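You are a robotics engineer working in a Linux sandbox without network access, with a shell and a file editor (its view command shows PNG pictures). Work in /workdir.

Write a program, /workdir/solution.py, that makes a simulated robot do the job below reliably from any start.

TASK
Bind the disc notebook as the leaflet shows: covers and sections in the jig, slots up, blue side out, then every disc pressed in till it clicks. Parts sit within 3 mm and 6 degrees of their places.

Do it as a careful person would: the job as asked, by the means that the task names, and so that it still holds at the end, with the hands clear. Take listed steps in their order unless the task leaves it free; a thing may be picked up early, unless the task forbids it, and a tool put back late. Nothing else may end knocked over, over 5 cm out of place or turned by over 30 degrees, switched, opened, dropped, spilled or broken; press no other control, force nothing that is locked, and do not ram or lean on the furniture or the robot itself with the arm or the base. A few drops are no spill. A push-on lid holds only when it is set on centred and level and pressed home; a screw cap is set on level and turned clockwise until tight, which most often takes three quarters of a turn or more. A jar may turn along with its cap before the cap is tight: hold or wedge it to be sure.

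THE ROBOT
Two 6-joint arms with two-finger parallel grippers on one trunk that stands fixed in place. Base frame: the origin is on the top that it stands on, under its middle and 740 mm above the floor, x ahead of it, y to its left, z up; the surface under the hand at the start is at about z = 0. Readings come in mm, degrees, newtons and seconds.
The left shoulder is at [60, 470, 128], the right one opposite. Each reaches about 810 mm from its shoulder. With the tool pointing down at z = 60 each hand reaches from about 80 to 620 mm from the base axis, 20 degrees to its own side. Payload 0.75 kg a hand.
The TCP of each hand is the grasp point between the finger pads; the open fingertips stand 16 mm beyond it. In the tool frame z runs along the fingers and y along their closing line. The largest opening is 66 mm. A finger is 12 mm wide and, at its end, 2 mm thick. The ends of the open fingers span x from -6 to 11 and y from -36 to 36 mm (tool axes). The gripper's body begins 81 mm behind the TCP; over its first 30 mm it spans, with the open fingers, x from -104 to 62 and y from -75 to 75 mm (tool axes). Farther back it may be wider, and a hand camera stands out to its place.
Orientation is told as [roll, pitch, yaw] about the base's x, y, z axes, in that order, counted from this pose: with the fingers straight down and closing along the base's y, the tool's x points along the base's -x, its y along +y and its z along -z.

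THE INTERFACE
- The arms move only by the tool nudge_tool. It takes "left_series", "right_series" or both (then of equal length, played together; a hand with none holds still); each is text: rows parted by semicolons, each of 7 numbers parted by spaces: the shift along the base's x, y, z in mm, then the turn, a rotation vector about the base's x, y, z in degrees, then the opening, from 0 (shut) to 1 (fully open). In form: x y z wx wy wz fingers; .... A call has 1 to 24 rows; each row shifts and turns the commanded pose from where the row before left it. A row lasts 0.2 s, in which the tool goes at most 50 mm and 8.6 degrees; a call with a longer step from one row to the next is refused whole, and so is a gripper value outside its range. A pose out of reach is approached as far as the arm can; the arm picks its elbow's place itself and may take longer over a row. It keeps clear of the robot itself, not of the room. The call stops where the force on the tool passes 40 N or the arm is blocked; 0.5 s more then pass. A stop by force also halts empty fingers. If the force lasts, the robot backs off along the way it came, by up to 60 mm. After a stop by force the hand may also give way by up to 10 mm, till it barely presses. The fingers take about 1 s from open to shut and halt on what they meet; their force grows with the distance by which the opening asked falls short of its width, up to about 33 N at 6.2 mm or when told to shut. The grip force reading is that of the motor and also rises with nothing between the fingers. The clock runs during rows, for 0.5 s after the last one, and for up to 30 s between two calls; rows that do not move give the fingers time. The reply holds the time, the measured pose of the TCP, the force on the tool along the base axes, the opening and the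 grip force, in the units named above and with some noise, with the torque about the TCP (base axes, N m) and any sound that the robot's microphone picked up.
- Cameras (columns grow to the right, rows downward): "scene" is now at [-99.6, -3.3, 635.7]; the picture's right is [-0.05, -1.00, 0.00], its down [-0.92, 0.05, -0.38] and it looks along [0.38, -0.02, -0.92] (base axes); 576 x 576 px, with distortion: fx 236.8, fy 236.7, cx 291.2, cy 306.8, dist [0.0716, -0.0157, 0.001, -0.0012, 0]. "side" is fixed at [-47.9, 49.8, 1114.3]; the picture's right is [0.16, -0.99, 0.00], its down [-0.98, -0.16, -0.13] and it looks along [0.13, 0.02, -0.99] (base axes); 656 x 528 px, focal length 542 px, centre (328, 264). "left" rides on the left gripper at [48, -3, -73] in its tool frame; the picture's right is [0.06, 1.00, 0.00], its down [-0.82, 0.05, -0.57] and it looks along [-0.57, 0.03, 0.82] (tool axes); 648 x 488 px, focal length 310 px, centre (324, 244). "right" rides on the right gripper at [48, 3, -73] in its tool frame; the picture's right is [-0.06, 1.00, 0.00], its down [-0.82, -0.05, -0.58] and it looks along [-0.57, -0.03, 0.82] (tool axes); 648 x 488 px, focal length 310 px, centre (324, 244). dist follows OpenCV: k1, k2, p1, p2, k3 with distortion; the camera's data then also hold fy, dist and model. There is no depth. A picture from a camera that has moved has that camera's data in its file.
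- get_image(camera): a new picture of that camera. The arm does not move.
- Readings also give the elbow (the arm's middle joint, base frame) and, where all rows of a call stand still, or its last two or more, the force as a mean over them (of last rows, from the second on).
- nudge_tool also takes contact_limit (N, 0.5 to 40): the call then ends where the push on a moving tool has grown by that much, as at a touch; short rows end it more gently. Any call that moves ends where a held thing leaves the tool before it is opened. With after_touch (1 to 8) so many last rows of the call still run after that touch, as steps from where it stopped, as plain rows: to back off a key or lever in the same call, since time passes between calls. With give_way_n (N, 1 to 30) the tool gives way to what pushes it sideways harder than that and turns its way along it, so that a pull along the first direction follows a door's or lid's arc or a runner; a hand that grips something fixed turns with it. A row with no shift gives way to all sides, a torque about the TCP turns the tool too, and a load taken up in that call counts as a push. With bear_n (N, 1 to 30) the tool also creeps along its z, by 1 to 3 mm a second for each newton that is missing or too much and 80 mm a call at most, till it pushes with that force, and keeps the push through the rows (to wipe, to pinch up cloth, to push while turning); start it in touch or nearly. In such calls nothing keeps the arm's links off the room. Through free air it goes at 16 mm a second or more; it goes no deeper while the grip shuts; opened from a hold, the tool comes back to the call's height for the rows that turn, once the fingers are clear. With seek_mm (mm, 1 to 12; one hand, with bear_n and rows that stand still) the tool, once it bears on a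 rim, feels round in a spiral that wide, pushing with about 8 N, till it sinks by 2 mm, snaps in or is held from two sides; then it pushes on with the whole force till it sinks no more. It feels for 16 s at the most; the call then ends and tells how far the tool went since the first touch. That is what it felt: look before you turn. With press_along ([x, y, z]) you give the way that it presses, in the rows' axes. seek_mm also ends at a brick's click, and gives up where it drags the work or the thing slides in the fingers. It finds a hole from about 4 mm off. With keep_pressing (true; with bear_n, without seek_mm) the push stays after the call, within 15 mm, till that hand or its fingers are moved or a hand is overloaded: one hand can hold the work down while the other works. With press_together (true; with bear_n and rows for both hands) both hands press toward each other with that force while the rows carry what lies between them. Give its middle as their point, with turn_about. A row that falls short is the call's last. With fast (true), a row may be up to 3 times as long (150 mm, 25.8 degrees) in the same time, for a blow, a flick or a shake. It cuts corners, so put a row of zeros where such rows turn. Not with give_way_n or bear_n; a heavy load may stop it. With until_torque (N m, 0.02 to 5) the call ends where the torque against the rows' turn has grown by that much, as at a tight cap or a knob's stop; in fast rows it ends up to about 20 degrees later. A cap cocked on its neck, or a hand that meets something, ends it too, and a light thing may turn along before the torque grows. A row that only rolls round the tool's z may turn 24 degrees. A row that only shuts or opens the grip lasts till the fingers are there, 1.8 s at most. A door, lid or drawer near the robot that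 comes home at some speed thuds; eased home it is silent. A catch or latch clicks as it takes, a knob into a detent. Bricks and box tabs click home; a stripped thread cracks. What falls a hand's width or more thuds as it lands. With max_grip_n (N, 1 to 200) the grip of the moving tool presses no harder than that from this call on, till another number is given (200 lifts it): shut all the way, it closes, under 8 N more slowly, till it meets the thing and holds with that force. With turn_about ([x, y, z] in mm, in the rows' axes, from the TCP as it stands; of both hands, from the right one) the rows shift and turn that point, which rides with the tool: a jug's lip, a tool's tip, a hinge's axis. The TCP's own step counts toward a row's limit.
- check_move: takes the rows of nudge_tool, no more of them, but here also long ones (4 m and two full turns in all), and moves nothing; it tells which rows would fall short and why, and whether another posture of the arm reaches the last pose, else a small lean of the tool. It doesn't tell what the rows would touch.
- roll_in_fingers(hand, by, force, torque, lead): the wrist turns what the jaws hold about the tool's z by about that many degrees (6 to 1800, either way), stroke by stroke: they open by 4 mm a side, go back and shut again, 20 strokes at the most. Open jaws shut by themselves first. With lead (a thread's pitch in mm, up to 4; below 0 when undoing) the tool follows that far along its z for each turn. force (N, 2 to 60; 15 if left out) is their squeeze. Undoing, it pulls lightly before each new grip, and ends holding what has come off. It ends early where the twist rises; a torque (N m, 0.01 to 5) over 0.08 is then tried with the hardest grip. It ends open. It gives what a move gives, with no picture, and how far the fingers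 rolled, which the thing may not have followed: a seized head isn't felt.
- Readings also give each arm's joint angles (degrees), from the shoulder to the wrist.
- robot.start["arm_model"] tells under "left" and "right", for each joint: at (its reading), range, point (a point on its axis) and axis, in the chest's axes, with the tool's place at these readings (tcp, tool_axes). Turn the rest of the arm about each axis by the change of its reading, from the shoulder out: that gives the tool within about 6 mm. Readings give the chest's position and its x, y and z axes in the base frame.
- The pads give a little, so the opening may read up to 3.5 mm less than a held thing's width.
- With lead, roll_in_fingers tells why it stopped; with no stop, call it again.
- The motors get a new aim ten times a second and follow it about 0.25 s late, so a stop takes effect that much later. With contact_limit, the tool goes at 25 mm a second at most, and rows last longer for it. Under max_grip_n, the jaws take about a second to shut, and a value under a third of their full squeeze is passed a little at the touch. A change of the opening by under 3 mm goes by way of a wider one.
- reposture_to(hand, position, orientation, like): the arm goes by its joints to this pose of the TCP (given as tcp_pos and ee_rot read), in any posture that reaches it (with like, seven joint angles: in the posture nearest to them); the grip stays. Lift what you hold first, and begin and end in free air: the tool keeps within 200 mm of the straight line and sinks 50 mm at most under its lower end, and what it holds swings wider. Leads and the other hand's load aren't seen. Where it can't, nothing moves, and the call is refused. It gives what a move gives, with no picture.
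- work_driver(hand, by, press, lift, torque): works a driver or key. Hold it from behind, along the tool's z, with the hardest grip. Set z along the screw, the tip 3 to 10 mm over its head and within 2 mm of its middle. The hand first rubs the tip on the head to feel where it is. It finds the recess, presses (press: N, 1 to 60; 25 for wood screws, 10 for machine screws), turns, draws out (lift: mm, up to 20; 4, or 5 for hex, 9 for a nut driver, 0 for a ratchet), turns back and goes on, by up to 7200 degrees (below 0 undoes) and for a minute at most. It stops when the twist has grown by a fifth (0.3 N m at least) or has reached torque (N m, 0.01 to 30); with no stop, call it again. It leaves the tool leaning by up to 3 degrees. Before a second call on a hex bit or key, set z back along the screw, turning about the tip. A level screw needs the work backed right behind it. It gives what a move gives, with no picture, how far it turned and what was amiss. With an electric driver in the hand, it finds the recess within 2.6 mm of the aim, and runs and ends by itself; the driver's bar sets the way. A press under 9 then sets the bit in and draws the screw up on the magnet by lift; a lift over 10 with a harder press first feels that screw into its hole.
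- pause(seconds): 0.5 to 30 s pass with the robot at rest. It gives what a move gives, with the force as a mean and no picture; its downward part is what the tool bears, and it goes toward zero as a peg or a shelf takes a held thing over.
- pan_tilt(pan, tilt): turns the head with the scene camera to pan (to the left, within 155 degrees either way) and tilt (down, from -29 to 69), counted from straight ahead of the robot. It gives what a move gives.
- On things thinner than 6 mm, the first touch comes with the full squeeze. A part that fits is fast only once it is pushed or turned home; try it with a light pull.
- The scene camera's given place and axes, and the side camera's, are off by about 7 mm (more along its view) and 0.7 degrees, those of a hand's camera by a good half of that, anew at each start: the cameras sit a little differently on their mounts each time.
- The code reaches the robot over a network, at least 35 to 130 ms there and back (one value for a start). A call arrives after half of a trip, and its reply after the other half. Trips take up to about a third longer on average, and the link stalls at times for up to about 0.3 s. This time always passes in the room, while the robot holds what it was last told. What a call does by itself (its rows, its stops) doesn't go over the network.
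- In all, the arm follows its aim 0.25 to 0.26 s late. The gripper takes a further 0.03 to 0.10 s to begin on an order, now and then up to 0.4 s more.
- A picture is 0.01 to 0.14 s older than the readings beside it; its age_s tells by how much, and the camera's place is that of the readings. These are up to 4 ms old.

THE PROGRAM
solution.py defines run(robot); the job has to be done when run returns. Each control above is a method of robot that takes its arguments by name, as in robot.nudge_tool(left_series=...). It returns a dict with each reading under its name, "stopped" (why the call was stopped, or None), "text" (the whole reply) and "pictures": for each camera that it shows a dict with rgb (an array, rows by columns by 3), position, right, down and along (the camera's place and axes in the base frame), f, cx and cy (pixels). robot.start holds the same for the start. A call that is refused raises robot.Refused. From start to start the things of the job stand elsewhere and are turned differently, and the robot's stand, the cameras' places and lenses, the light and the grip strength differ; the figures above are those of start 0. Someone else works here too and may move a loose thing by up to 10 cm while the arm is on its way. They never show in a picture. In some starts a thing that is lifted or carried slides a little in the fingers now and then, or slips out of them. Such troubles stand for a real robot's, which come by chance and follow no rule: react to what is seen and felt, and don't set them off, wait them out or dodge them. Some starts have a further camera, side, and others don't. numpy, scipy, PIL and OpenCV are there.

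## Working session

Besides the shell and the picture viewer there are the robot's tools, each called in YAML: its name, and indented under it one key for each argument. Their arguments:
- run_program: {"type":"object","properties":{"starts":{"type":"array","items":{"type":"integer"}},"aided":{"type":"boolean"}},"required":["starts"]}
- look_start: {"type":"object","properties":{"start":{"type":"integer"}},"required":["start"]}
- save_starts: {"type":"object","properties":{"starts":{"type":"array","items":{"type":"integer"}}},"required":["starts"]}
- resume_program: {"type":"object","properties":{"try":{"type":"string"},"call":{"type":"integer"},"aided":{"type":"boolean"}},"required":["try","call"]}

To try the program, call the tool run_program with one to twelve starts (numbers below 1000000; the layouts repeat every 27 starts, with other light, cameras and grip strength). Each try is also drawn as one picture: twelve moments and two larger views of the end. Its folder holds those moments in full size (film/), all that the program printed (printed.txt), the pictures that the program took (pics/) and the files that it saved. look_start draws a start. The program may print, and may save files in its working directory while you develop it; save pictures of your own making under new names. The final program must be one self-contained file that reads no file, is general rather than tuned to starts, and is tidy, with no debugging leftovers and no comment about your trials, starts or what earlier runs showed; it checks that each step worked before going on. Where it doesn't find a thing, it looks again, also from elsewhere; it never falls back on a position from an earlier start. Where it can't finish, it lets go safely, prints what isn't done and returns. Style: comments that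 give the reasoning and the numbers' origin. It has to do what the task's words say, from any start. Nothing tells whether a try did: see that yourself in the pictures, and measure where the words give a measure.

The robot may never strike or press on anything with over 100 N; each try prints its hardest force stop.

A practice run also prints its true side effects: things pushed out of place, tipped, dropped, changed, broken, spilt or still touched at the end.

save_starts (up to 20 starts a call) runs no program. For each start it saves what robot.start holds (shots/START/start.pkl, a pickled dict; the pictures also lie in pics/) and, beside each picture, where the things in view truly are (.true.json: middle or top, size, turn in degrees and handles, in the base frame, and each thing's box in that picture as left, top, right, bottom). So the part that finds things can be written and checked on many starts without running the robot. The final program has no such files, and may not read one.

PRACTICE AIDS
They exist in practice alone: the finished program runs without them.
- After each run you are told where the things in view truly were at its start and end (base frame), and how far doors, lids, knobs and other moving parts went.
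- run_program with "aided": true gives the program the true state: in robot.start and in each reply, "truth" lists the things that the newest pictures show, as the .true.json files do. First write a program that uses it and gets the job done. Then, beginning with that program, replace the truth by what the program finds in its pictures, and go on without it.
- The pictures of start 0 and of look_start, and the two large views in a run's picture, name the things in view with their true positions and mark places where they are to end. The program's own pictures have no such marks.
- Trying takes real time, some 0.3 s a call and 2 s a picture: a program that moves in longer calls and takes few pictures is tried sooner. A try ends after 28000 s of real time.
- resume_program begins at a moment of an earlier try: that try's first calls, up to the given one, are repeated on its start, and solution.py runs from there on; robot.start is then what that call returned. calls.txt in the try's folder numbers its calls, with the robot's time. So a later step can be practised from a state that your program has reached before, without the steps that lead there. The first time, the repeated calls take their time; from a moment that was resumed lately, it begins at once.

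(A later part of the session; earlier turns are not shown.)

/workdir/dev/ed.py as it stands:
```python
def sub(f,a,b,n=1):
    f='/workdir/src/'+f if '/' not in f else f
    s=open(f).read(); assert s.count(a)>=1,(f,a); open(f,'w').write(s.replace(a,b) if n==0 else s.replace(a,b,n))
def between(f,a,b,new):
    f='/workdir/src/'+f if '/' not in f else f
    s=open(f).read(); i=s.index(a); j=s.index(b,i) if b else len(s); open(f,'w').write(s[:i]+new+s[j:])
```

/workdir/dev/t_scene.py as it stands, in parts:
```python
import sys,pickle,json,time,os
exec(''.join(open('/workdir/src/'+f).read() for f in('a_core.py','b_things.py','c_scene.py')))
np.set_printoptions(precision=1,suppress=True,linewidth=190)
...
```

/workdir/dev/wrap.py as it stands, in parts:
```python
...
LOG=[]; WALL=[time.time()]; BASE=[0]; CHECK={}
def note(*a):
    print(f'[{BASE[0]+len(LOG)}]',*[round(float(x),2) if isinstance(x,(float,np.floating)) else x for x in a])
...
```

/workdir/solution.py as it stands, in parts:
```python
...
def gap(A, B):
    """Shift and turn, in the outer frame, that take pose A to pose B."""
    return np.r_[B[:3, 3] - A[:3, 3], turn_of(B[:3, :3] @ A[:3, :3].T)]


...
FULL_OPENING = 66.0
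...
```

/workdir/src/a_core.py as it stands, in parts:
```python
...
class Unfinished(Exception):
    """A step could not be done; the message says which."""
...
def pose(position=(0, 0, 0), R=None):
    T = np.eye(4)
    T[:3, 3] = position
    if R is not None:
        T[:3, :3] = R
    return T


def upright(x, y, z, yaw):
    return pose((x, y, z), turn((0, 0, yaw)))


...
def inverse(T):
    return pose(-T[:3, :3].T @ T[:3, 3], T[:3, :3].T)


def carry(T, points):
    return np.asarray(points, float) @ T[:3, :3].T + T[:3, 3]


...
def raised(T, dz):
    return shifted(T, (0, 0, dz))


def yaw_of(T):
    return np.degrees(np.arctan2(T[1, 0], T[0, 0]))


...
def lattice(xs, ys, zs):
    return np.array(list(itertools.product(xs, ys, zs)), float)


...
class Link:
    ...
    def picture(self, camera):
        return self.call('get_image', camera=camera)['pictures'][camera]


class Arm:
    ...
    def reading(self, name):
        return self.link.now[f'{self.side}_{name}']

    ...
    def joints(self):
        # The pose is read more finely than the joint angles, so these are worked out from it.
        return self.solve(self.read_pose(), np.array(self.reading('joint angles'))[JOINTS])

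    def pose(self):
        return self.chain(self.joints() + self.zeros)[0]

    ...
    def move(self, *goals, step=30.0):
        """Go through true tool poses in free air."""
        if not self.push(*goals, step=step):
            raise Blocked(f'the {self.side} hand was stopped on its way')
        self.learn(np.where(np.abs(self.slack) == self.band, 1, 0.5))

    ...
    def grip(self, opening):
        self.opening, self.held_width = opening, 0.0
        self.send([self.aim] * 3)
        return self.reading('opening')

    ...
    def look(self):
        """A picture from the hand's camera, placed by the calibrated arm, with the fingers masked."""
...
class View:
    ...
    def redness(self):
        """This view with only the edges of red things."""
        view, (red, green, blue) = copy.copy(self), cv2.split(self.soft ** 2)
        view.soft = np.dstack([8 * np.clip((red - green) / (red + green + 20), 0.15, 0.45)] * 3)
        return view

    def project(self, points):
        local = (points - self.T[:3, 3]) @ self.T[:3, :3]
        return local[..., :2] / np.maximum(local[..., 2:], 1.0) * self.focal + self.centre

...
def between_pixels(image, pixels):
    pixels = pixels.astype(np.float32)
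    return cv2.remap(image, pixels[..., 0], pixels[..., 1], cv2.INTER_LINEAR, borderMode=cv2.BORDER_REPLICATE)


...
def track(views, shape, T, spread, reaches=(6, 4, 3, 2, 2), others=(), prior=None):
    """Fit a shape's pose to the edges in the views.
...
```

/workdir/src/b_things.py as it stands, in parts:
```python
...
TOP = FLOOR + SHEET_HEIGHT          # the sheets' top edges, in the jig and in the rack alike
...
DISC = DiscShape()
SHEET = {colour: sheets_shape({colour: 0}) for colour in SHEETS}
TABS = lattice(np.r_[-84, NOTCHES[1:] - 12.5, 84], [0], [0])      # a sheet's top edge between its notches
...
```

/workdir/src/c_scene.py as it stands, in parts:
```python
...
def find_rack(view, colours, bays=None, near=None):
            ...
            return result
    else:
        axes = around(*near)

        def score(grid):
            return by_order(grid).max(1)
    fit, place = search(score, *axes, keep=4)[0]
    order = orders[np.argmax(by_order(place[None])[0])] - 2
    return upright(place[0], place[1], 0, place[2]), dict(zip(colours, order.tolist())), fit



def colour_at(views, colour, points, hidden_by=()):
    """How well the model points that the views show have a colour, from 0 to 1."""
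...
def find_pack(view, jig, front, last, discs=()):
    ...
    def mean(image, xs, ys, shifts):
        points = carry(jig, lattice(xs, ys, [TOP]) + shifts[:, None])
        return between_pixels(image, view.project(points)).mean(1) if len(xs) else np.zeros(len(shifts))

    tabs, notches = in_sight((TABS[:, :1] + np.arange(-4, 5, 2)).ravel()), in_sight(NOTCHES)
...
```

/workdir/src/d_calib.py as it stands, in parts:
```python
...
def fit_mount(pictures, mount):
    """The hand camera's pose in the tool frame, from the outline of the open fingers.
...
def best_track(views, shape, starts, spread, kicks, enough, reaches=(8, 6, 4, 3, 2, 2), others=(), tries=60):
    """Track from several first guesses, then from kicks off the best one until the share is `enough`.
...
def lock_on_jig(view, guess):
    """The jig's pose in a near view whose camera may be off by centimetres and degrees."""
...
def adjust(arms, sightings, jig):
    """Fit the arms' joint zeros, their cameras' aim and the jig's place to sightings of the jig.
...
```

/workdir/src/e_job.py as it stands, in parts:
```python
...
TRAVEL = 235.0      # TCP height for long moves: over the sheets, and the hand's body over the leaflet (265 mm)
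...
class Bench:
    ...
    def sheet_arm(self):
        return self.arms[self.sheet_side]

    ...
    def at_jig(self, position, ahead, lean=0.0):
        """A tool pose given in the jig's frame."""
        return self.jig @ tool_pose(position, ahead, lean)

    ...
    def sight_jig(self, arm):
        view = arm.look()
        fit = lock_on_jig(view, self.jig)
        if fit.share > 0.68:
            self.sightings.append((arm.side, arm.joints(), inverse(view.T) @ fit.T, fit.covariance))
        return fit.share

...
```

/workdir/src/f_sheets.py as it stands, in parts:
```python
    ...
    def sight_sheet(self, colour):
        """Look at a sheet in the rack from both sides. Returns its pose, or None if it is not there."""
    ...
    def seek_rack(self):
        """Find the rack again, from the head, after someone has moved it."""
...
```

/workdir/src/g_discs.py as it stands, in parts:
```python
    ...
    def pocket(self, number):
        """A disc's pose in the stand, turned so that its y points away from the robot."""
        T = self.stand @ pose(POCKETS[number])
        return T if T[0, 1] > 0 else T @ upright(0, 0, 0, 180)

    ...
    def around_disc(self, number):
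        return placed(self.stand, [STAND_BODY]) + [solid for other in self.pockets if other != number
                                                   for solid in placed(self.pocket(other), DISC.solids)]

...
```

```bash
cd /workdir && cat src/d_calib.py src/e_job.py src/f_sheets.py
```

```text
# --------------------------------------------------------------- calibration

def fit_mount(pictures, mount):
    """The hand camera's pose in the tool frame, from the outline of the open fingers.

    The fingers are dark and stand still in the picture, so the brightest value of each pixel over
    several pictures shows them on a clean, light ground.
    """
    view = View({**pictures[0], 'rgb': np.max([p['rgb'] for p in pictures], 0)}, mount)
    light = cv2.GaussianBlur(np.minimum(view.soft.max(2), 11), (0, 0), 1.5)
    _, pixels, normals = FINGERS.outline(view, np.eye(4))
    # Each normal is turned to point away from its own finger's axis.
    axis = view.project(FINGERS.points * [0, 1, 1] + [PAD_X, 0, -3])
    outward = normals * np.sign(((pixels - axis) * normals).sum(1, keepdims=True))
    shifts = lattice(*[np.arange(-15, 15.1, 1.5)] * 3)
    pixels = view.project(FINGERS.points + shifts[:, None])
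    contrast = (at_pixels(light, pixels + 4 * outward) - at_pixels(light, pixels - 4 * outward)).mean(1)
    T = pose(shifts[np.argmax(contrast)])
    fit = track([view], FINGERS, T, (6, 6, 6, 0.3, 0.3, 0.3), (5, 3, 2, 2))
    return inverse(fit.T) @ mount, fit.share


def best_track(views, shape, starts, spread, kicks, enough, reaches=(8, 6, 4, 3, 2, 2), others=(), tries=60):
    """Track from several first guesses, then from kicks off the best one until the share is `enough`.

    Parallel edges a few millimetres apart trap a single fit; a kick of that size frees it.
    """
    best = max((track(views, shape, T, spread, reaches, others) for T in starts), key=lambda fit: fit.share)
    for kick in np.random.default_rng(0).normal(size=(tries, 6)):
        if best.share >= enough:
            break
        fit = track(views, shape, best.T @ twist(kick * kicks), spread, reaches, others)
        best = max(best, fit, key=lambda fit: fit.share)
    return best


def lock_on_jig(view, guess):
    """The jig's pose in a near view whose camera may be off by centimetres and degrees."""
    maps, steps = colour_maps(view), np.arange(-48, 49, 4)
    starts = [upright(x, y, rise, yaw) for rise in (-16, 0, 16)
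              for _, (x, y, yaw) in search(jig_score(view, maps, rise), guess[0, 3] + steps, guess[1, 3] + steps,
                                           yaw_of(guess) + np.arange(-10, 11, 2), 2)]
    fit = best_track([view], JIG, starts, (20, 20, 20, 5, 5, 5), (6, 5, 8, 2.5, 2.5, 0.7), 0.8, tries=120)
    return track([view], JIG, fit.T, (20, 20, 20, 5, 5, 5), (3, 2, 2))


def adjust(arms, sightings, jig):
    """Fit the arms' joint zeros, their cameras' aim and the jig's place to sightings of the jig.

    A sighting is (side, joint readings, the jig's pose in the camera, its covariance). The jig
    stands level on the table. Returns its pose and each sighting's misfit, in standard deviations.
    """
    tips = pose((0, 0, TIP))
    # Beside the picture's own doubt, the arm's flex differs a little from pose to pose.
    flex = np.diag([0.4, 0.4, 0.4, 0.15, 0.15, 0.15]) ** 2
    whiteners = [np.linalg.cholesky(np.linalg.inv(4 * s[3] + flex)).T for s in sightings]
    # Joint zeros may be off by degrees; the camera is tied to the fingertips by their outline.
    doubt = np.r_[np.full(6, 2.0), np.full(3, 0.3), np.full(3, 0.5)]

    def unpack(x):
        own = dict(zip(arms, x[3:].reshape(-1, 12)))
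        mounts = {side: tips @ twist(own[side][6:]) @ inverse(tips) @ arms[side].fitted_mount for side in arms}
        return upright(x[0], x[1], 0, x[2]), own, mounts

    def misfits(x):
        T, own, mounts = unpack(x)
        return np.array([W @ gap(np.eye(4), inverse(T) @ arms[side].chain(q + own[side][:6])[0] @ mounts[side] @ seen)
                         for W, (side, q, seen, _) in zip(whiteners, sightings)])

    first = np.r_[jig[:2, 3], yaw_of(jig), np.concatenate([np.r_[a.zeros, np.zeros(6)] for a in arms.values()])]
    x = least_squares(lambda x: np.r_[misfits(x).ravel(), (x[3:].reshape(-1, 12) / doubt).ravel(),
                                      (x[:3] - first[:3]) / (15, 15, 2)], first, loss='soft_l1', f_scale=2).x
    jig, own, mounts = unpack(x)
    for side, arm in arms.items():
        arm.zeros, arm.mount = own[side][:6], mounts[side]
    return jig, np.sqrt(np.mean(misfits(x) ** 2, 1))


# ------------------------------------------------------------------- the job

TRAVEL = 235.0      # TCP height for long moves: over the sheets, and the hand's body over the leaflet (265 mm)
CARRY = TOP + 14    # a carried sheet's lower edge
GRIP_DEPTH = 18.0   # how far the fingertips reach down a sheet: well past its notches, 11 mm deep
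ROOMY = 168.0       # from this far off the base's axis the hand fits over a disc with little or no tilt
# The lean keeps the wrist within reach when a sheet is held high over the jig.
SHEET_GRIP = tips_at((0, 0, -GRIP_DEPTH), (-1, 0), 18)


def disc_grip(lean=0.0):
    """The fingertips go 2 mm past a disc's middle, and so stay 5 mm above the sheets."""
    return tips_at((0, 0, -2), (0, 1), lean)


class Bench:
    """The two arms and what is known of the things on the table.

    The jig's frame is turned so that its x points to the rack's end of it, and the rack's x points
    the same way.
    """

    def __init__(self, robot):
        self.link = Link(robot)
        self.arms = {side: Arm(self.link, side) for side in ('left', 'right')}
        self.sightings = []
        self.jig = self.rack = self.stand = self.bays = self.sheet_side = self.disc_side = None
        self.front = None                       # the side of the jig (+1 or -1 along y) that blue will face
        self.watch = np.eye(4)                  # corrects the watching hand's camera to the jig
        self.stacked = []
        self.pockets = list(range(len(POCKETS)))
        self.bound = []
        self.slid = np.zeros(3)                 # how far the hand has slid the stand
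        self.pack = np.zeros(2)                 # the white section's top edge in the jig's frame, as last seen

    @property
    def sheet_arm(self):
        return self.arms[self.sheet_side]

    @property
    def disc_arm(self):
        return self.arms[self.disc_side]

    @property
    def outward(self):
        """The jig's side (+1 or -1 along y) that is away from the robot."""
        return np.sign(self.jig[0, 1])

    def at_jig(self, position, ahead, lean=0.0):
        """A tool pose given in the jig's frame."""
        return self.jig @ tool_pose(position, ahead, lean)

    def park(self, arm):
        """Straight up, then out to the arm's own side, where it hides nothing from the head."""
        now = arm.pose()
        own = 1 if arm.side == 'left' else -1
        arm.move(raised(now, max(TRAVEL - 15 - now[2, 3], 0)), tool_pose((260, own * 440, TRAVEL + 30), (1, 0)), step=45)

    def head_views(self):
        """The head's view straight ahead and, for as long as the caller goes on, to the sides."""
        for pan, tilt in ((0, 68), (30, 68), (-30, 68), (0, 55), (60, 68), (-60, 68)):
            if np.abs(np.subtract(self.link.now['head pan, tilt'], (pan, tilt))).max() > 2:
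                self.link.call('pan_tilt', pan=pan, tilt=tilt)
            yield View(self.link.picture('scene'))

    def survey(self):
        """Find the jig, the rack and the stand, and share out the work between the arms."""
        start = self.link.now['pictures']
        for arm in self.arms.values():
            self.park(arm)
        for view in self.head_views():
            if self.jig is None:
                jig = jig_candidates(view)[0]
                self.jig = upright(*jig[:2, 3], 0, yaw_of(jig)) if edge_evidence(view, JIG, jig) > 0.47 else None
            if self.rack is None:
                rack, self.bays, fit = find_rack(view, list(SHEETS))
                self.rack = rack if fit > 0.4 else None
            if self.stand is None:
                stand, fit = find_stand(view, range(len(POCKETS)))
                self.stand = stand if fit > 0.7 else None
            if not any(T is None for T in (self.jig, self.rack, self.stand)):
                break
        else:
            raise Unfinished('the jig, the sheets and the discs were not all found')
        self.sheet_side, self.disc_side = ('left', 'right')[::1 if self.rack[1, 3] > self.stand[1, 3] else -1]
        if carry(inverse(self.jig), self.rack[:3, 3])[0] < 0:
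            self.jig = self.jig @ upright(0, 0, 0, 180)
        if self.rack[:3, 0] @ self.jig[:3, 0] < 0:
            self.rack = self.rack @ upright(0, 0, 0, 180)
            self.bays = {colour: -bay for colour, bay in self.bays.items()}
        return start

    def sight_jig(self, arm):
        view = arm.look()
        fit = lock_on_jig(view, self.jig)
        if fit.share > 0.68:
            self.sightings.append((arm.side, arm.joints(), inverse(view.T) @ fit.T, fit.covariance))
        return fit.share

    def calibrate(self, arm, end, first_picture):
        """Look at the jig from several poses over the arm's own end of it (+1 or -1 along x)."""
        pictures = [first_picture, self.link.picture(arm.side)]
        arm.move(self.at_jig((end * 150, 0, TRAVEL + 15), (-end, 0)), step=45)
        pictures.append(self.link.picture(arm.side))
        arm.move(self.at_jig((end * 90, 0, 220), (-end, 0)))
        pictures.append(self.link.picture(arm.side))
        arm.fitted_mount, share = fit_mount(pictures, arm.mount)
        arm.mount = arm.fitted_mount
        note('mount', share)
        outward = self.outward
        looks = [(90, 0, 220, 0, 0), (110, 30, 190, -0.25, 10), (70, 0, 175, 0.25, -8), (140, 15, 190, 0, 24),
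                 (60, 20, 185, -0.1, 0), (85, 0, 175, 0.1, 5)]
        for along, across, z, sideways, lean in looks:
            arm.move(self.at_jig((end * along, outward * across, z), (-end, outward * sideways), lean))
            note('sight', self.sight_jig(arm))
        if arm is self.disc_arm:
            for along, across, z in ((40, 0, 200), (-40, 10, 180), (0, 25, 170)):
                arm.move(self.at_jig((end * along, outward * across, z), (0, outward)))
                note('sight', self.sight_jig(arm))
        self.jig, misfit = adjust(self.arms, self.sightings, self.jig)
        note('jig', self.jig[:2, 3], yaw_of(self.jig), misfit, arm.zeros, gap(arm.fitted_mount, arm.mount))
        arm.move(self.at_jig((end * 200, outward * 15, 230), (-end, 0)))

    # ---------------------------------------------------------------- sheets

    def in_rack(self):
        return [colour for colour in SHEETS if colour not in self.stacked]

    def bay(self, colour):
        return self.rack @ pose((0, RACK_PITCH * self.bays[colour], TOP))

    def sight_sheet(self, colour):
        """Look at a sheet in the rack from both sides. Returns its pose, or None if it is not there."""
        arm, left, views, starts = self.sheet_arm, self.in_rack(), [], [raised(self.rack, TOP)]
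        for side in (18, -18):
            arm.move(self.bay(colour) @ tool_pose((60, side, 83), (-1, 0)))
            views.append(arm.look())
            starts.append(raised(find_rack(views[-1], left, self.bays, (self.rack, 24, 8))[0], TOP))
        # The sheets as a whole give the rack's place; one may then lean by 2 degrees in its bay.
        whole = best_track(views, sheets_shape({c: RACK_PITCH * self.bays[c] for c in left}), starts,
                           (6, 6, 1.5, 0.3, 0.5, 3), (3, 3, 1, 0, 0, 1), 0.8, tries=10,
                           others=placed(self.rack, [RACK_BODY]))
        note('rack', whole.T[:3, 3], yaw_of(whole.T), whole.share)
        if whole.share < 0.45:
            return None
        self.rack = upright(*whole.T[:2, 3], 0, yaw_of(whole.T))
        others = placed(self.rack, [RACK_BODY]) + [solid for c in left if c != colour
                                                   for solid in placed(self.bay(c), SHEET[c].solids)]
        fit = best_track(views, SHEET[colour], [self.bay(colour)], (3, 3, 1, 2, 0.5, 0.7), (2, 2, 0, 1, 0, 0.3),
                         0.85, others=others, tries=12)
        match = colour_at(views, colour, carry(fit.T, TABS))
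        note(colour, gap(np.eye(4), inverse(self.bay(colour)) @ fit.T), fit.share, match)
        if fit.share < 0.55 or match < 0.3:
            return None
        if self.front is None:
            cover = self.bay('blue')
            side = np.sign(carry(inverse(cover), views[0].T[:3, 3])[1])
            face = carry(cover, lattice(np.arange(-80, 81, 10), [1.5 * side], (-15, -25, -35)))
            between = [solid for c in left for solid in placed(self.bay(c), SHEET[c].solids)]
            self.front = side if colour_at(views[:1], 'blue', face, between) > 0.4 else -side
            note('front', self.front, colour_at(views[:1], 'blue', face, between))
        return upright(*fit.T[:3, 3], yaw_of(fit.T))

    def seek_rack(self):
        """Find the rack again, from the head, after someone has moved it."""
        self.park(self.sheet_arm)
        for view in self.head_views():
            rack, _, fit = find_rack(view, self.in_rack(), self.bays, (self.rack, 120, 40))
            note('seek rack', rack[:2, 3], yaw_of(rack), fit)
            if fit > 0.35:
                self.rack = rack
                break
        self.sheet_arm.move(self.rack @ tool_pose((60, 0, TRAVEL), (-1, 0)), step=45)

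    def hover_over_sheet(self, colour):
        """Bring the open fingers just above a sheet in the rack. Returns the pose in which to grip it."""
        arm = self.sheet_arm
        for _ in range(5):
            arm.opening = FULL_OPENING
            sheet = self.sight_sheet(colour)
            if sheet is None:
                self.seek_rack()
                continue
            arm.opening = 36            # passes between the neighbours, 45 mm to either side
            arm.move(raised(sheet, 60) @ SHEET_GRIP)
            arm.settle(raised(sheet, 32) @ SHEET_GRIP, 1.0)
            view = arm.look()
            fit = track([view], SHEET[colour], sheet, (1, 2, 1, 2, 0.5, 0.7), others=placed(self.rack, [RACK_BODY]))
            note('last look', gap(sheet, fit.T), fit.share, colour_at([view], colour, carry(fit.T, TABS)))
            if fit.share > 0.4 and colour_at([view], colour, carry(fit.T, TABS)) > 0.3:
                return sheet @ SHEET_GRIP
            arm.move(raised(sheet, 90) @ SHEET_GRIP)
        raise Unfinished(f'the {colour} sheet was not found')

    def take_sheet(self, colour):
        arm = self.sheet_arm
        for _ in range(3):
            grip = self.hover_over_sheet(colour)
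            if arm.lower(grip, step=10) and arm.take(SHEETS[colour]):
                note('taken', gap(grip, arm.pose()), arm.held_width)
                arm.move(raised(grip, 45), raised(grip, CARRY - FLOOR), step=25)
                return
            note('missed', arm.reading('opening'))
            arm.grip(36)
            arm.move(raised(grip, 90))
        raise Unfinished(f'the {colour} sheet could not be gripped')

    def take_post(self):
        """Put the disc hand where its camera sees the jig's front, and tie that camera to the jig."""
        arm, side = self.disc_arm, self.front
        arm.move(self.at_jig((-200, 150 * side, 230), (4, -3 * side), 10),
                 self.at_jig((-200, 150 * side, 115), (4, -3 * side), 27))
        fit = best_track([arm.look()], JIG, [self.jig], (5, 5, 5, 1.5, 1.5, 1.5), (3, 3, 3, 0.5, 0.5, 0.5), 0.72,
                         tries=20)
        note('post', gap(self.jig, fit.T), fit.share)
        self.watch = self.jig @ inverse(fit.T) if fit.share > 0.55 else np.eye(4)

    def watch_sheet(self, colour, starts, spread, kicks):
        """Track a sheet at the jig in a new picture from the watching hand."""
        view = self.disc_arm.look()
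        view.T = self.watch @ view.T
        return best_track([view], SHEET[colour], starts, spread, kicks, 0.85, tries=25,
                          others=self.sheet_arm.solids()[:2] + placed(self.jig, JIG.solids))

    def sheet_grip(self, colour, grip):
        """The tool's pose on the held sheet as it is now: it can slide and turn between the pads."""
        expected = self.sheet_arm.pose() @ inverse(grip)
        fit = self.watch_sheet(colour, [expected], (10, 0.8, 10, 0.8, 10, 0.8), (5, 0, 5, 0, 5, 0))
        change = gap(np.eye(4), inverse(expected) @ fit.T)
        note('in hand', change, fit.share)
        return inverse(twist(change * (1, 0, 1, 0, 1, 0))) @ grip if fit.share > 0.6 else grip

    def in_slot(self, y, z, lean=0.0):
        """A sheet's pose with its lower edge at y (toward the front) and z, leaning back by `lean`."""
        return self.jig @ pose((0, self.front * y, z), turn((self.front * lean, 0, 0))) @ pose((0, 0, SHEET_HEIGHT))

    def insert_sheet(self, colour):
        """Carry the held sheet to the jig and set it in front of the others."""
        arm, thickness, grip = self.sheet_arm, SHEETS[colour], SHEET_GRIP
        behind = sum(SHEETS[c] for c in self.stacked)
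        tight, room = behind + thickness / 2 - SLOT[1], 2 * SLOT[1] - behind - thickness
        if behind:
            # It is let go where the rear fingertip is still above the sheets behind it.
            y, lean, drop = tight + min(0.7 * room, 6.5), 0.7, GRIP_DEPTH + 1
        else:
            # The first cover is too thin to stand, so it is left leaning on the rear wall.
            y, lean, drop = tight + 4.5, 3.5, 2
        # Across first and then along the slot, which keeps well away from the robot's post.
        along = max(carry(inverse(self.jig), arm.pose()[:3, 3])[0], 150)
        above = self.in_slot(tight + 9, CARRY)
        arm.move(above @ pose((along, 0, 0)) @ grip, above @ grip, step=25)
        for _ in range(3):
            grip = self.sheet_grip(colour, grip)
            arm.settle(self.in_slot(tight + 9, TOP + 8) @ grip, 1.0)
            if arm.lower(self.in_slot(tight + 8, TOP - 14) @ grip, 9):
                arm.move(self.in_slot(y + 1, MOUTH[2] + 16) @ grip, step=12)
                grip = self.sheet_grip(colour, grip)
                arm.settle(self.in_slot(y, MOUTH[2] + 7) @ grip)
                depth = carry(grip, (PAD_X, 0, TIP))[2] + GRIP_DEPTH if behind else 0
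                arm.lower(self.in_slot(y, FLOOR + drop - depth, lean) @ grip)
                low = carry(arm.pose() @ inverse(grip), (0, 0, -SHEET_HEIGHT))[2]
                note('lowered', gap(arm.planned(), arm.pose()), arm.reading('contact_force'), low)
                if low < SLOT[2] - 6:
                    arm.grip(thickness + 7)
                    arm.move(raised(arm.planned(), GRIP_DEPTH + 22), step=10)
                    self.stacked.append(colour)
                    return
            note('held up')
            arm.move(raised(arm.planned(), CARRY - carry(arm.planned() @ inverse(grip), (0, 0, -SHEET_HEIGHT))[2]),
                     above @ grip, step=15)
        raise Unfinished(f'the {colour} sheet would not go into the jig')

    def square_up(self, y):
        """Pinch the sheets in the jig together, which stands them upright with their middle at y."""
        arm = self.sheet_arm
        pinch = self.in_slot(y, FLOOR - 8) @ SHEET_GRIP
        arm.opening = FULL_OPENING
        arm.move(raised(pinch, 50))
        arm.lower(raised(pinch, 8), 9)
        arm.settle(pinch, 0.5)
        note('pinch', gap(pinch, arm.pose()), arm.grip(0), gap(pinch, arm.pose()))
        arm.grip(0)
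        arm.grip(sum(SHEETS[c] for c in self.stacked) + 24)
        arm.move(raised(pinch, 55), step=12)

    def press_sheet(self, top):
        """Push down a sheet that has stuck, with the shut fingertips across its top edge."""
        arm = self.sheet_arm
        x, y, _ = carry(inverse(self.jig) @ top, (12.5, 0, 0))
        press = self.jig @ tips_at((x, y, TOP), (0, self.outward))
        height = top[2, 3] - TOP + 15
        arm.opening = 0
        arm.move(raised(arm.planned(), height), raised(press, height + 10))
        arm.settle(raised(press, height))
        arm.push(raised(press, -16), step=4)        # about 12 N
        arm.move(raised(press, 45), step=12)

    def seat_sheet(self, colour):
        """Square up the pack, and see that its newest sheet is down and leaves the way in free."""
        pack = sum(SHEETS[c] for c in self.stacked)
        middle = 0.0 if len(self.stacked) == len(SHEETS) else pack / 2 - SLOT[1] + 0.8
        y = middle + (pack - SHEETS[colour]) / 2
        for attempt in range(5):
            if len(self.stacked) > 1:
                self.square_up(middle)
            starts = [self.in_slot(y + dy, FLOOR + dz, lean) for dy, lean in ((0, 0), (3, 6), (0, -5))
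                      for dz in (0, 8, 18)]
            fit = self.watch_sheet(colour, starts, (0.7, 3, 5, 3, 1, 0.5), (0, 2, 4, 2, 0, 0))
            x, top_y, top_z = carry(inverse(self.jig), fit.T[:3, 3])
            note('seated', x, self.front * top_y - y, top_z, fit.share)
            tr(self, 'cover', 0); tr(self, 'section', 0)
            if fit.share > 0.5 and top_z > TOP + 3:
                self.press_sheet(fit.T)
            elif fit.share > 0.5 and (self.front * top_y < y + 5 or colour == 'blue'):
                return
            elif len(self.stacked) == 1:
                self.square_up(middle - 2)
        raise Unfinished(f'the {colour} sheet does not stand in its place')

    def centre_pack(self):
        """Stand the white section over the slot's middle, since the discs take their places from it."""
        arm, aim = self.sheet_arm, 0.0
        for attempt in range(4):
            arm.opening = FULL_OPENING
            arm.move(self.at_jig((85, 0, 190), (-1, 0)))
            (_, y), fit = find_pack(arm.look(), self.jig, self.front, self.pack)
            y *= self.front
            note('pack', y, fit)
            if fit > 0.4 and abs(y) < 1.3 + 0.3 * attempt:
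                return
            aim = np.clip(aim - 0.3 * y, -2.5, 2.5)
            self.square_up(aim)

    def stack_sheets(self):
        for colour in self.in_rack():
            if self.front is None:
                self.sight_sheet(colour)
                self.take_post()
            self.take_sheet(colour)
            self.insert_sheet(colour)
            self.seat_sheet(colour)
            checkpoint(self, colour)
        self.centre_pack()
        checkpoint(self, 'centred')
```

```bash
cd /workdir && cat src/g_discs.py; for f in dev/mk.sh dev/m1.py dev/m2.py dev/wrap.py dev/lib.py dev/ed.py dev/t_x.py; do echo "=== $f"; cat $f; done; ls runs
```

```text
    # ----------------------------------------------------------------- discs

    def pocket(self, number):
        """A disc's pose in the stand, turned so that its y points away from the robot."""
        T = self.stand @ pose(POCKETS[number])
        return T if T[0, 1] > 0 else T @ upright(0, 0, 0, 180)

    def sight_disc(self, number):
        """Look at a disc in the stand from both sides. Returns its pose, or None if it is not there."""
        arm, views = self.disc_arm, []
        for side in (25, -25):
            arm.move(self.pocket(number) @ tool_pose((side, 22, 100), (0, 1)))
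            views.append(arm.look())
            stand, fit = find_stand(views[-1], self.pockets, (self.stand, 20, 9))
            note('stand', stand[:2, 3], yaw_of(stand), fit)
            if fit < 0.6:
                return None
            self.stand = stand
        fit = best_track([view.redness() for view in views], DISC, [self.pocket(number)], (5, 5, 2, 0.01, 4, 3),
                         (2, 2, 1, 0, 2, 1), 0.85, others=self.around_disc(number), tries=10)
        note('disc', number, gap(self.pocket(number), fit.T), fit.share)
        return upright(*fit.T[:3, 3], yaw_of(fit.T)) if fit.share > 0.55 else None

    def around_disc(self, number):
        return placed(self.stand, [STAND_BODY]) + [solid for other in self.pockets if other != number
                                                   for solid in placed(self.pocket(other), DISC.solids)]

    def seek_stand(self):
        """Find the stand again, from the head, after someone has moved it."""
        self.park(self.disc_arm)
        for view in self.head_views():
            stand, fit = find_stand(view, self.pockets, (self.stand, 120, 42))
            note('seek stand', stand[:2, 3], yaw_of(stand), fit)
            if fit > 0.6:
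                self.stand = stand
                break
        self.disc_arm.move(tool_pose((*self.stand[:2, 3], TRAVEL), (1, 0)), step=45)

    def room(self, places):
        """How far things stand from the axis of the disc arm's base."""
        return np.linalg.norm(places[..., :2] - self.disc_arm.points[0, :2], axis=-1)

    def grip_for(self, disc):
        """The most upright grip on a disc in the stand that keeps the hand off the arm's base, or None.

        Leaning about the disc's axis is free; sideways, its pocket lets it tip by about 20 degrees.
        """
        arm = self.disc_arm
        away = unit((disc[:3, 3] - arm.points[0]) * (1, 1, 0))
        along, across, _ = away @ disc[:3, :3]
        pivot = pose((0, 0, STAND[2] - 3 - DISC_HEIGHT))
        for angle in (0, 7, 12, 16, 20):
            grip = disc @ pivot @ pose(R=turn((0, angle * np.sign(along), 0))) @ inverse(pivot)
            grip = grip @ disc_grip(np.clip(-3 * angle * across, -30, 30))
            if arm.clears(shifted(grip, 4 * (-away - (0, 0, 1)))):
                note('grip angle', angle, self.room(disc[:3, 3]))
                return grip
        return None

    def hover_over_disc(self, number):
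        """Bring the open fingers just above a disc in the stand. Returns the pose in which to grip it."""
        arm = self.disc_arm
        for _ in range(5):
            arm.opening = FULL_OPENING
            disc = self.sight_disc(number)
            if disc is None:
                self.seek_stand()
                continue
            grip = self.grip_for(disc)
            if grip is None:
                raise Unfinished("a disc stands too near the arm's base")
            # This passes between the neighbours, 40 mm to either side, and a tipped hand still clears the disc.
            arm.opening = 24 + 24 * abs(grip[2, 1])
            arm.move(raised(grip, 55))
            arm.settle(raised(grip, 28), 1.0)
            fit = track([arm.look().redness()], DISC, disc, (1.5, 1.5, 1, 0.01, 2, 2), others=self.around_disc(number))
            note('last look', gap(disc, fit.T), fit.share)
            if fit.share > 0.5:
                return grip
            arm.move(raised(grip, 80))
        raise Unfinished('a disc was not found')

    def slide_needed(self):
        """The shift of the stand that gives the hand room at every disc left, short of the jig."""
        discs = carry(self.stand, POCKETS[self.pockets])
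        if len(discs) == 0:
            return -self.slid * max(0.0, 1 - 25 / max(np.linalg.norm(self.slid), 1))
        if self.room(discs).min() > ROOMY - 10:
            return np.zeros(3)
        shifts = lattice(np.arange(-30, 91, 3), np.arange(-90, 91, 3), [0])
        rim = carry(self.stand, np.r_[lattice(np.linspace(-1, 1, 15), (-1, 1), [0]),
                                      lattice((-1, 1), np.linspace(-1, 1, 11), [0])] * STAND)
        off_jig = (np.abs(carry(inverse(self.jig), rim + shifts[:, None])[..., :2]) - PLATE[:2]).max(2).min(1)
        lack = np.maximum(ROOMY - self.room(discs + shifts[:, None]).min(1), 0)
        return shifts[np.argmin(np.linalg.norm(shifts, axis=1) + 2.5 * lack + 10 * np.maximum(6 - off_jig, 0))]

    def take_disc(self):
        """Lift a disc out of the stand; while still in its pocket, it is a handle to slide the stand by."""
        arm = self.disc_arm
        for _ in range(3):
            # From the far end, which leaves room to tip the hand; the farthest stays to slide the stand back.
            order = sorted(self.pockets, key=lambda number: -self.room(self.pocket(number)[:3, 3]))
            number = order[min(1, len(order) - 1)]
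            grip = self.hover_over_disc(number)
            if arm.lower(grip, step=8) and arm.take(DISC_THICKNESS):
                note('taken', gap(grip, arm.pose()), arm.held_width)
                self.pockets.remove(number)
                slide = self.slide_needed()
                if np.linalg.norm(slide) > 4:
                    grip, self.stand, self.slid = shifted(grip, slide), shifted(self.stand, slide), self.slid + slide
                    arm.push(grip, step=5)
                    note('slid', slide, gap(grip, arm.pose()), arm.reading('contact_force'))
                out = grip @ pose((0, 0, -14))
                arm.move(out, raised(out, 20), raised(out, SEAT + 20 - DISC_HEIGHT), step=20)
                return
            note('missed', arm.reading('opening'))
            arm.grip(24)
            arm.move(raised(grip, 80))
        raise Unfinished('a disc could not be gripped')

    def seat(self, notch):
        """A disc's pose at the bottom of a notch, with its y pointing away from the robot."""
        return self.jig @ upright(self.pack[0] + notch, self.pack[1], SEAT, 0 if self.outward > 0 else 180)

    def press_disc(self, notch):
        """Carry the held disc along the pack to a notch and press it in until it clicks."""
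        arm = self.disc_arm
        # The far notches are in reach only with the wrist drawn back toward the robot.
        grip = disc_grip(next((lean for lean in range(0, 25, 4)
                               if arm.reaches(raised(self.seat(notch), 22) @ disc_grip(lean))), 25))
        arm.move(raised(self.seat(-140), 30) @ grip, raised(self.seat(notch), 24) @ grip, step=25)
        clicks = self.link.clicks
        # A notch takes a disc from about 2 mm off, so further tries go round in steps of that size.
        for offset in ((0, 0), (0, 0), (2, 0), (-2, 0), (0, 2.5), (0, -2.5), (3.5, 0), (-3.5, 0)):
            arm.settle(raised(self.seat(notch), 20) @ grip, 1.0)
            view, tool = arm.look(), arm.pose()
            centre = held_disc(view, tool)
            if centre is not None:
                grip = pose(-grip[:3, :3] @ centre, grip[:3, :3])
            discs = [self.seat(other) for other in self.bound] + [tool @ inverse(grip)]
            pack, fit = find_pack(view, self.jig, self.front, self.pack, discs)
            note('held', centre, 'pack', pack, fit)
            if fit > 0.3:
                self.pack = pack
            goal = self.seat(notch) @ pose((*offset, 0)) @ grip
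            arm.settle(raised(goal, 15), 0.5)
            note('over', (inverse(self.jig)[:3, :3] @ gap(goal, arm.pose())[:3]))
            for depth in (7, 16):       # about 5 and 14 N
                arm.push(raised(goal, -depth), step=3)
                note('press', inverse(self.jig)[:3, :3] @ gap(goal, arm.pose())[:3], arm.reading('contact_force'))
                if self.link.clicks > clicks:
                    arm.push(raised(goal, -2), step=5)
                    arm.grip(16)
                    arm.move(raised(arm.planned(), 30), step=8)
                    self.bound.append(notch)
                    return
                if gap(goal, arm.pose())[2] > 6:
                    break               # it stands beside the notch, and more force would only shift it in the fingers
            arm.move(raised(goal, 20), step=6)
        raise Unfinished('a disc did not click in')

    def bind_discs(self):
        # From the rack's end, as on the leaflet; no disc then has to pass over another.
        for notch in NOTCHES[::-1]:
            if notch not in self.bound:
                self.take_disc()
                self.press_disc(notch)
                self.disc_arm.move(self.at_jig((-140, 0, SEAT + 50), (0, self.outward)), step=35)
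                checkpoint(self, f'disc {len(self.bound)}')
=== dev/mk.sh
#!/bin/bash
# usage: mk.sh main.py  -> development build in solution.py
cd /workdir; cat src/[a-y]_*.py dev/wrap.py $1 > solution.py; python3 -m py_compile solution.py
=== dev/m1.py
def main(robot):
    b=Bench(robot)
    start=b.survey(); b.calibrate(b.sheet_arm,1,start[b.sheet_side]); b.calibrate(b.disc_arm,-1,start[b.disc_side])
    checkpoint(b,'calibrated')
    b.stack_sheets()
    b.park(b.sheet_arm); b.disc_arm.move(raised(b.disc_arm.planned(),70))
    b.bind_discs()
    b.park(b.disc_arm)
=== dev/m2.py
def main(robot):
    global FORCE
    b=resumed(Bench,robot,'013_start0',315); b.slid=np.zeros(3)
    b.stand=b.stand@pose((0,5,0))
    for notch,FORCE in zip(NOTCHES[::-1][3:],((20,),None,None,None)):
        b.take_disc()
        b.link.picture('side'); tr(b,'stand'); tr(b,'binding')
        b.press_disc(notch)
        b.disc_arm.move(b.at_jig((-140, 0, SEAT + 50), (0, b.outward)), step=35)
        checkpoint(b,'disc')
    b.park(b.disc_arm)
=== dev/wrap.py


# ---- development wrapper
import pickle, os, time, traceback, sys
np.set_printoptions(precision=2,suppress=True,linewidth=200,floatmode='fixed')
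LOG=[]; WALL=[time.time()]; BASE=[0]; CHECK={}
def note(*a):
    print(f'[{BASE[0]+len(LOG)}]',*[round(float(x),2) if isinstance(x,(float,np.floating)) else x for x in a])
class Logged:
    def __init__(s,robot): s._r=robot; s.start=robot.start; s.Refused=robot.Refused
    def __getattr__(s,name):
        def call(**k):
            try: r=getattr(s._r,name)(**k)
            except s.Refused as e:
                LOG.append((name,k,{'refused':str(e)})); note('REFUSED',name,e); raise
            LOG.append((name,k,r)); WALL.append(time.time())
            if r.get('stopped'): note('STOP',r['stopped'])
            for line in r.get('text','').split('\n'):
                if line.strip() and not line.startswith(('time_s','left','right','chest','head','taken','every row','stops so far','stopped in')): note('TEXT',line[:300])
            return r
        return call
def _plain(o): return pickle.dumps({k:v for k,v in vars(o).items() if k not in('link','arms')})
def checkpoint(b,name=''):
    n=BASE[0]+len(LOG); note('CHECKPOINT',name,'wall',int(time.time()-WALL[0]),'sim',b.link.now['time_s'])
    CHECK[n]=(_plain(b),{s:_plain(a) for s,a in b.arms.items()},{k:v for k,v in b.link.now.items() if k!='pictures'})
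def restore(cls,robot,state):
    b=cls.__new__(cls); b.link=Link(robot); b.link.now=state[2]; vars(b).update(pickle.loads(state[0])); b.arms={}
    for s,d in state[1].items():
        a=b.arms[s]=Arm.__new__(Arm); a.link=b.link; vars(a).update(pickle.loads(d))
    return b
def resumed(cls,robot,run,n):
    BASE[0]=n
    return restore(cls,robot,pickle.load(open(f'/workdir/runs/{run}/check.pkl','rb'))[n])
def run(robot):
    r=Logged(robot)
    try: main(r)
    except Exception: traceback.print_exc(file=sys.stdout)
    finally:
        pickle.dump((robot.start,LOG,BASE[0]),open('log.pkl','wb')); pickle.dump(CHECK,open('check.pkl','wb'))
def tr(b,name,near=None):
    for t in [x for x in LOG if 'truth' in x[2]][-1:] and [x for x in LOG if 'truth' in x[2]][-1][2]['truth']:
        if name in t['name'] and (near is None or t['centre'][2]>near and np.linalg.norm(t['centre'][:2]-b.jig[:2,3])<100): note('   truth',t['name'],t['centre'],t['yaw'],t['tilt'],t['foot_top_z'])
=== dev/lib.py
import sys,pickle,json,time,os,glob
exec(''.join(open(f).read() for f in sorted(glob.glob('/workdir/src/[a-y]_*.py'))))
np.set_printoptions(precision=2,suppress=True,linewidth=190,floatmode='fixed')
def truth(i):
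    t={}
    for c in ['scene','side','left','right']:
        f=f'/workdir/shots/{i}/pics/000_{c}.true.json'
        if os.path.exists(f):
            for th in json.load(open(f))['things']: t[(th['name'],tuple(th['centre']))]=th
    return list(t.values())
class Fake:
    def __init__(s,st): s.start=st
def draw(view,items,s=2,pts=()):
    im=cv2.resize(view.rgb,None,fx=s,fy=s,interpolation=cv2.INTER_CUBIC)
    h=cv2.resize(view.hidden.astype(np.uint8),None,fx=s,fy=s); im[(cv2.dilate(h,np.ones((3,3)))-h)>0]=(255,0,255)
    for it in items:
        _,px,_=it[0].outline(view,it[1],it[2] if len(it)>2 else ())
        for p in px: cv2.circle(im,tuple(np.round((p+.5)*s-.5).astype(int)),1,(0,255,0),-1)
    for p in pts: cv2.circle(im,tuple(np.round((view.project(np.array(p,float))+.5)*s-.5).astype(int)),2,(0,255,255),-1)
    return im
def save(ims,cols=2,f='/workdir/pics/z.png'):
    ims=list(ims); H=max(i.shape[0] for i in ims); W=max(i.shape[1] for i in ims)
    ims=[np.pad(i,((0,H-i.shape[0]),(0,W-i.shape[1]),(0,0))) for i in ims]
    ims+=[ims[0]*0]*(-len(ims)%cols)
    cv2.imwrite(f,np.vstack([np.hstack(ims[k:k+cols]) for k in range(0,len(ims),cols)])[...,::-1])
def load(*parts):
    st=None; log=[]
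    for run in parts:
        d=pickle.load(open(f'/workdir/runs/{run}/log.pkl','rb')); base=d[2] if len(d)>2 else 0
        st=st or d[0]; log=log[:base]+d[1]
    return st,log
exec(open('/workdir/dev/wrap.py').read())
def state(run,n,cls=None):
    return restore(cls or Bench,Fake(None),pickle.load(open(f'/workdir/runs/{run}/check.pkl','rb'))[n])
def view_at(b,log,n):
    """view of call n (1-based) with the bench's calibration"""
    name,k,r=log[n-1]; b.link.now=[x[2] for x in log[:n] if 'left_tcp_pos' in x[2]][-1]
    b.link.picture=lambda c:r['pictures'][c]
    return b.arms[k['camera']].look() if k['camera'] in b.arms else View(r['pictures'][k['camera']])
def pics_of(log,first=1,cam=None): return [i+1 for i,x in enumerate(log) if x[0]=='get_image' and i+1>=first and cam in(None,x[1]['camera'])]
=== dev/ed.py
def sub(f,a,b,n=1):
    f='/workdir/src/'+f if '/' not in f else f
    s=open(f).read(); assert s.count(a)>=1,(f,a); open(f,'w').write(s.replace(a,b) if n==0 else s.replace(a,b,n))
def between(f,a,b,new):
    f='/workdir/src/'+f if '/' not in f else f
    s=open(f).read(); i=s.index(a); j=s.index(b,i) if b else len(s); open(f,'w').write(s[:i]+new+s[j:])
=== dev/t_x.py
exec(open('/workdir/dev/lib.py').read())
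for runs,cp,ns in ((('019_start17',),437,(265,290,329,356,382,420,428,454,461,471)),(('013_start0','018_start0'),417,(306,334,359,383,411))):
    st,log=load(*runs); b=state(runs[-1],cp); b.pack=np.zeros(2)
    for k,n in enumerate(ns):
        v=view_at(b,log,n); t=b.disc_arm.pose(); x=carry(inverse(b.jig),t[:3,3])[0]
        discs=[b.seat(o) for o in NOTCHES if o>x+12]+[t@inverse(disc_grip())]
        print(n,find_pack(v,b.jig,b.front,b.pack,discs))
003_start12
004_start0
005_start0
006_start0
007_start0
008_start0
009_start0
010_start0
011_start0
012_start0
013_start0
014_start0
015_start0
016_start0
017_start0
018_start0
019_start12
019_start17
019_start22
019_start9
```

```bash
cd /workdir && cat > /tmp/e.py <<'EOF'
exec(open('/workdir/dev/ed.py').read())
sub('c_scene.py','''        points = carry(jig, lattice(xs, ys, [TOP]) + shifts[:, None])
        return between_pixels(image, view.project(points)).mean(1) if len(xs) else np.zeros(len(shifts))
''','''        if len(xs) == 0:
            return np.zeros(len(shifts))
        return between_pixels(image, view.project(carry(jig, lattice(xs, ys, [TOP]) + shifts[:, None]))).mean(1)
''')
sub('c_scene.py','''.tolist())), fit



def''','''.tolist())), fit


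def''')
# discs
between('g_discs.py',"        fit = best_track([view.redness()","    def around_disc",'''        fit = best_track([view.redness() for view in views], DISC, [self.pocket(number)], (5, 5, 0.7, 0.01, 4, 3),
                         (2, 2, 0.3, 0, 2, 1), 0.85, others=self.around_disc(number), tries=10)
        match = colour_at(views, 'red', carry(fit.T, DISC_CROWN))
        note('disc', number, gap(self.pocket(number), fit.T), fit.share, match)
        return upright(*fit.T[:3, 3], yaw_of(fit.T)) if fit.share > 0.35 and match > 0.4 else None

''')
sub('g_discs.py','''            fit = track([arm.look().redness()], DISC, disc, (1.5, 1.5, 1, 0.01, 2, 2), others=self.around_disc(number))
            note('last look', gap(disc, fit.T), fit.share)
            if fit.share > 0.5:
''','''            view = arm.look()
            fit = track([view.redness()], DISC, disc, (1.5, 1.5, 1, 0.01, 2, 2), others=self.around_disc(number))
            note('last look', gap(disc, fit.T), fit.share, colour_at([view], 'red', carry(fit.T, DISC_CROWN)))
            if fit.share > 0.3 and colour_at([view], 'red', carry(fit.T, DISC_CROWN)) > 0.4:
''')
sub('b_things.py','''SHEET = {colour''','''DISC_CROWN = lattice([0], (-8, -4, 0, 4, 8), (11, 14))           # points within a disc, clear of the stand
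SHEET = {colour''')
# sheets
between('f_sheets.py',"    def hover_over_sheet","            arm.opening = 36",'''    def find_sheet(self, colour):
        self.sheet_arm.opening = FULL_OPENING
        for _ in range(4):
            sheet = self.sight_sheet(colour)
            if sheet is not None:
                return sheet
            self.seek_rack()
        raise Unfinished(f'the {colour} sheet was not found')

    def hover_over_sheet(self, colour):
        """Bring the open fingers just above a sheet in the rack. Returns the pose in which to grip it."""
        arm = self.sheet_arm
        for _ in range(4):
            sheet = self.find_sheet(colour)
''')
sub('f_sheets.py',"                self.sight_sheet(colour)\n","                self.find_sheet(colour)\n")
sub('f_sheets.py',"        raise Unfinished(f'the {colour} sheet was not found')\n\n    def take_sheet","        raise Unfinished(f'the {colour} sheet was not where it had been seen')\n\n    def take_sheet")
sub('f_sheets.py',"""        note('pinch', gap(pinch, arm.pose()), arm.grip(0), gap(pinch, arm.pose()))
        arm.grip(0)
""","""        arm.grip(0)
        arm.grip(0)
        note('pinch', arm.reading('opening'), gap(pinch, arm.pose()))
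""")
sub('f_sheets.py',"for attempt in range(5):\n            if len","for _ in range(5):\n            if len")
# calibration
between('e_job.py',"    def sight_jig",None,'''    def sight_jig(self, arm, goal):
        """Look at the jig from a pose, and keep the sighting if its edges fit."""
        arm.move(goal)
        view = arm.look()
        fit = lock_on_jig(view, self.jig)
        note('sight', fit.share)
        if fit.share > 0.68:
            self.sightings.append((arm.side, arm.joints(), inverse(view.T) @ fit.T, fit.covariance))

    def calibrate(self, arm, end, first_picture):
        """Look at the jig from several poses over the arm's own end of it (+1 or -1 along x)."""
        pictures = [first_picture, self.link.picture(arm.side)]
        arm.move(self.at_jig((end * 150, 0, TRAVEL + 15), (-end, 0)), step=45)
        pictures.append(self.link.picture(arm.side))
        arm.move(self.at_jig((end * 90, 0, 220), (-end, 0)))
        pictures.append(self.link.picture(arm.side))
        arm.fitted_mount, share = fit_mount(pictures, arm.mount)
        arm.mount = arm.fitted_mount
        note('mount', share)
        outward = self.outward
        # Place along and across the jig, height, swing to the side and lean: like the poses of the work.
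        looks = [self.at_jig((end * along, outward * across, z), (-end, outward * sideways), lean)
                 for along, across, z, sideways, lean in
                 ((90, 0, 220, 0, 0), (110, 30, 190, -0.25, 10), (70, 0, 175, 0.25, -8), (140, 15, 190, 0, 24),
                  (60, 20, 185, -0.1, 0), (85, 0, 175, 0.1, 5))]
        if arm is self.disc_arm:
            looks += [self.at_jig((end * along, outward * across, z), (0, outward))
                      for along, across, z in ((40, 0, 200), (-40, 10, 180), (0, 25, 170))]
        for rise in (0, 12, 24):
            for goal in looks:
                self.sight_jig(arm, raised(goal, rise))
            while self.sightings:
                self.jig, misfit = adjust(self.arms, self.sightings, self.jig)
                note('jig', self.jig[:2, 3], yaw_of(self.jig), misfit, arm.zeros, gap(arm.fitted_mount, arm.mount))
                if misfit.max() < 2.5:
                    break
                del self.sightings[np.argmax(misfit)]
            if sum(side == arm.side for side, *_ in self.sightings) >= len(looks) - 1:
                arm.move(self.at_jig((end * 200, outward * 15, 230), (-end, 0)))
                return
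        raise Unfinished(f'the {arm.side} hand did not get a clear sight of the jig')
''')
EOF
python3 /tmp/e.py && python3 dev/t_x.py && grep -h "jig \[\|sight\|mount\|pinch" runs/019_start17/printed.txt | head -40
```

```text
265 (array([ 0.60, -0.20]), 1.1512823104858398)
290 (array([ 0.90, -0.60]), 1.1054370403289795)
329 (array([ 0.70, -0.40]), 1.0911829471588135)
356 (array([ 1.00, -0.50]), 1.0934312343597412)
382 (array([ 0.70, -0.40]), 1.1006715297698975)
420 (array([ 0.40, -0.70]), 1.0973761081695557)
428 (array([ 0.10, -0.70]), 1.1198614835739136)
454 (array([ 0.00, -0.30]), 1.1345405578613281)
461 (array([ 0.00, -0.30]), 1.1361171007156372)
471 (array([ 0.00, -0.50]), 1.144381046295166)
306 (array([1.10, 0.20]), 1.1396703720092773)
334 (array([0.60, 0.10]), 1.067039966583252)
359 (array([ 0.20, -0.20]), 1.1011362075805664)
383 (array([ 0.00, -0.30]), 1.1052089929580688)
411 (array([ 0.00, -0.40]), 1.1698031425476074)
[9] mount 1.0
[11] sight 0.88
[13] sight 0.92
[15] sight 0.9
[17] sight 0.87
[19] sight 0.64
[21] sight 0.91
[21] jig [ 99.52 -45.59] 90.27 [0.33 0.36 0.33 0.60 0.18] [ 1.11  0.23  0.46 -4.27  1.81 -0.30] [ 0.06 -0.29  0.09 -0.20  0.01  0.02]
[27] mount 0.83
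[29] sight 0.8
[31] sight 0.75
[33] sight 0.85
[35] sight 0.76
[37] sight 0.83
[39] sight 0.81
[41] sight 0.77
[43] sight 0.8
[45] sight 0.81
[45] jig [101.96 -46.09] 90.61 [0.32 0.34 0.36 0.65 0.19 0.53 0.41 0.19 0.30 0.53 0.42 0.47 0.48 0.55] [-0.68 -0.02  0.53  4.11 -0.82  0.07] [-0.20  0.48 -0.21  0.24  0.34  0.00]
[116] pinch [ 0.06  0.07  0.58  0.04 -0.07 -0.14] 7.7 [-0.43  0.58 -1.24  0.21  0.61  0.02]
[155] pinch [ 0.07 -0.35  0.58 -0.21 -0.01  0.11] 13.4 [ 0.38 -0.02 -0.70 -0.01 -0.00  0.11]
[195] pinch [-0.23  0.08 -0.27  0.06  0.07  0.10] 19.6 [-0.13  0.96 -2.67  0.47  0.30  0.04]
[238] pinch [-0.09 -0.03  0.34 -0.03 -0.03 -0.07] 21.8 [ 0.18 -0.33 -0.46 -0.04 -0.03  0.02]
```

```bash
cd /workdir && python3 - <<'EOF'
exec(open('/workdir/dev/ed.py').read())
sub('f_sheets.py',"        arm.grip(0)\n        arm.grip(0)\n","        arm.grip(0)\n")
EOF
cat >> dev/wrap.py <<'EOF'
import builtins
_out=open('notes.txt','w') if __name__!='__main__' else sys.stdout
def note(*a):
    print(f'[{BASE[0]+len(LOG)}]',*[round(float(x),2) if isinstance(x,(float,np.floating)) else x for x in a],file=_out,flush=True)
    if a[0] in ('STOP','REFUSED'): print(f'[{BASE[0]+len(LOG)}]',*a)
EOF
sed -i 's/^    except Exception: traceback.print_exc(file=sys.stdout)/    except Exception: traceback.print_exc(file=sys.stdout,limit=-4); traceback.print_exc(file=_out)/' dev/wrap.py
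dev/mk.sh dev/m1.py
```

```text
(no output)
```

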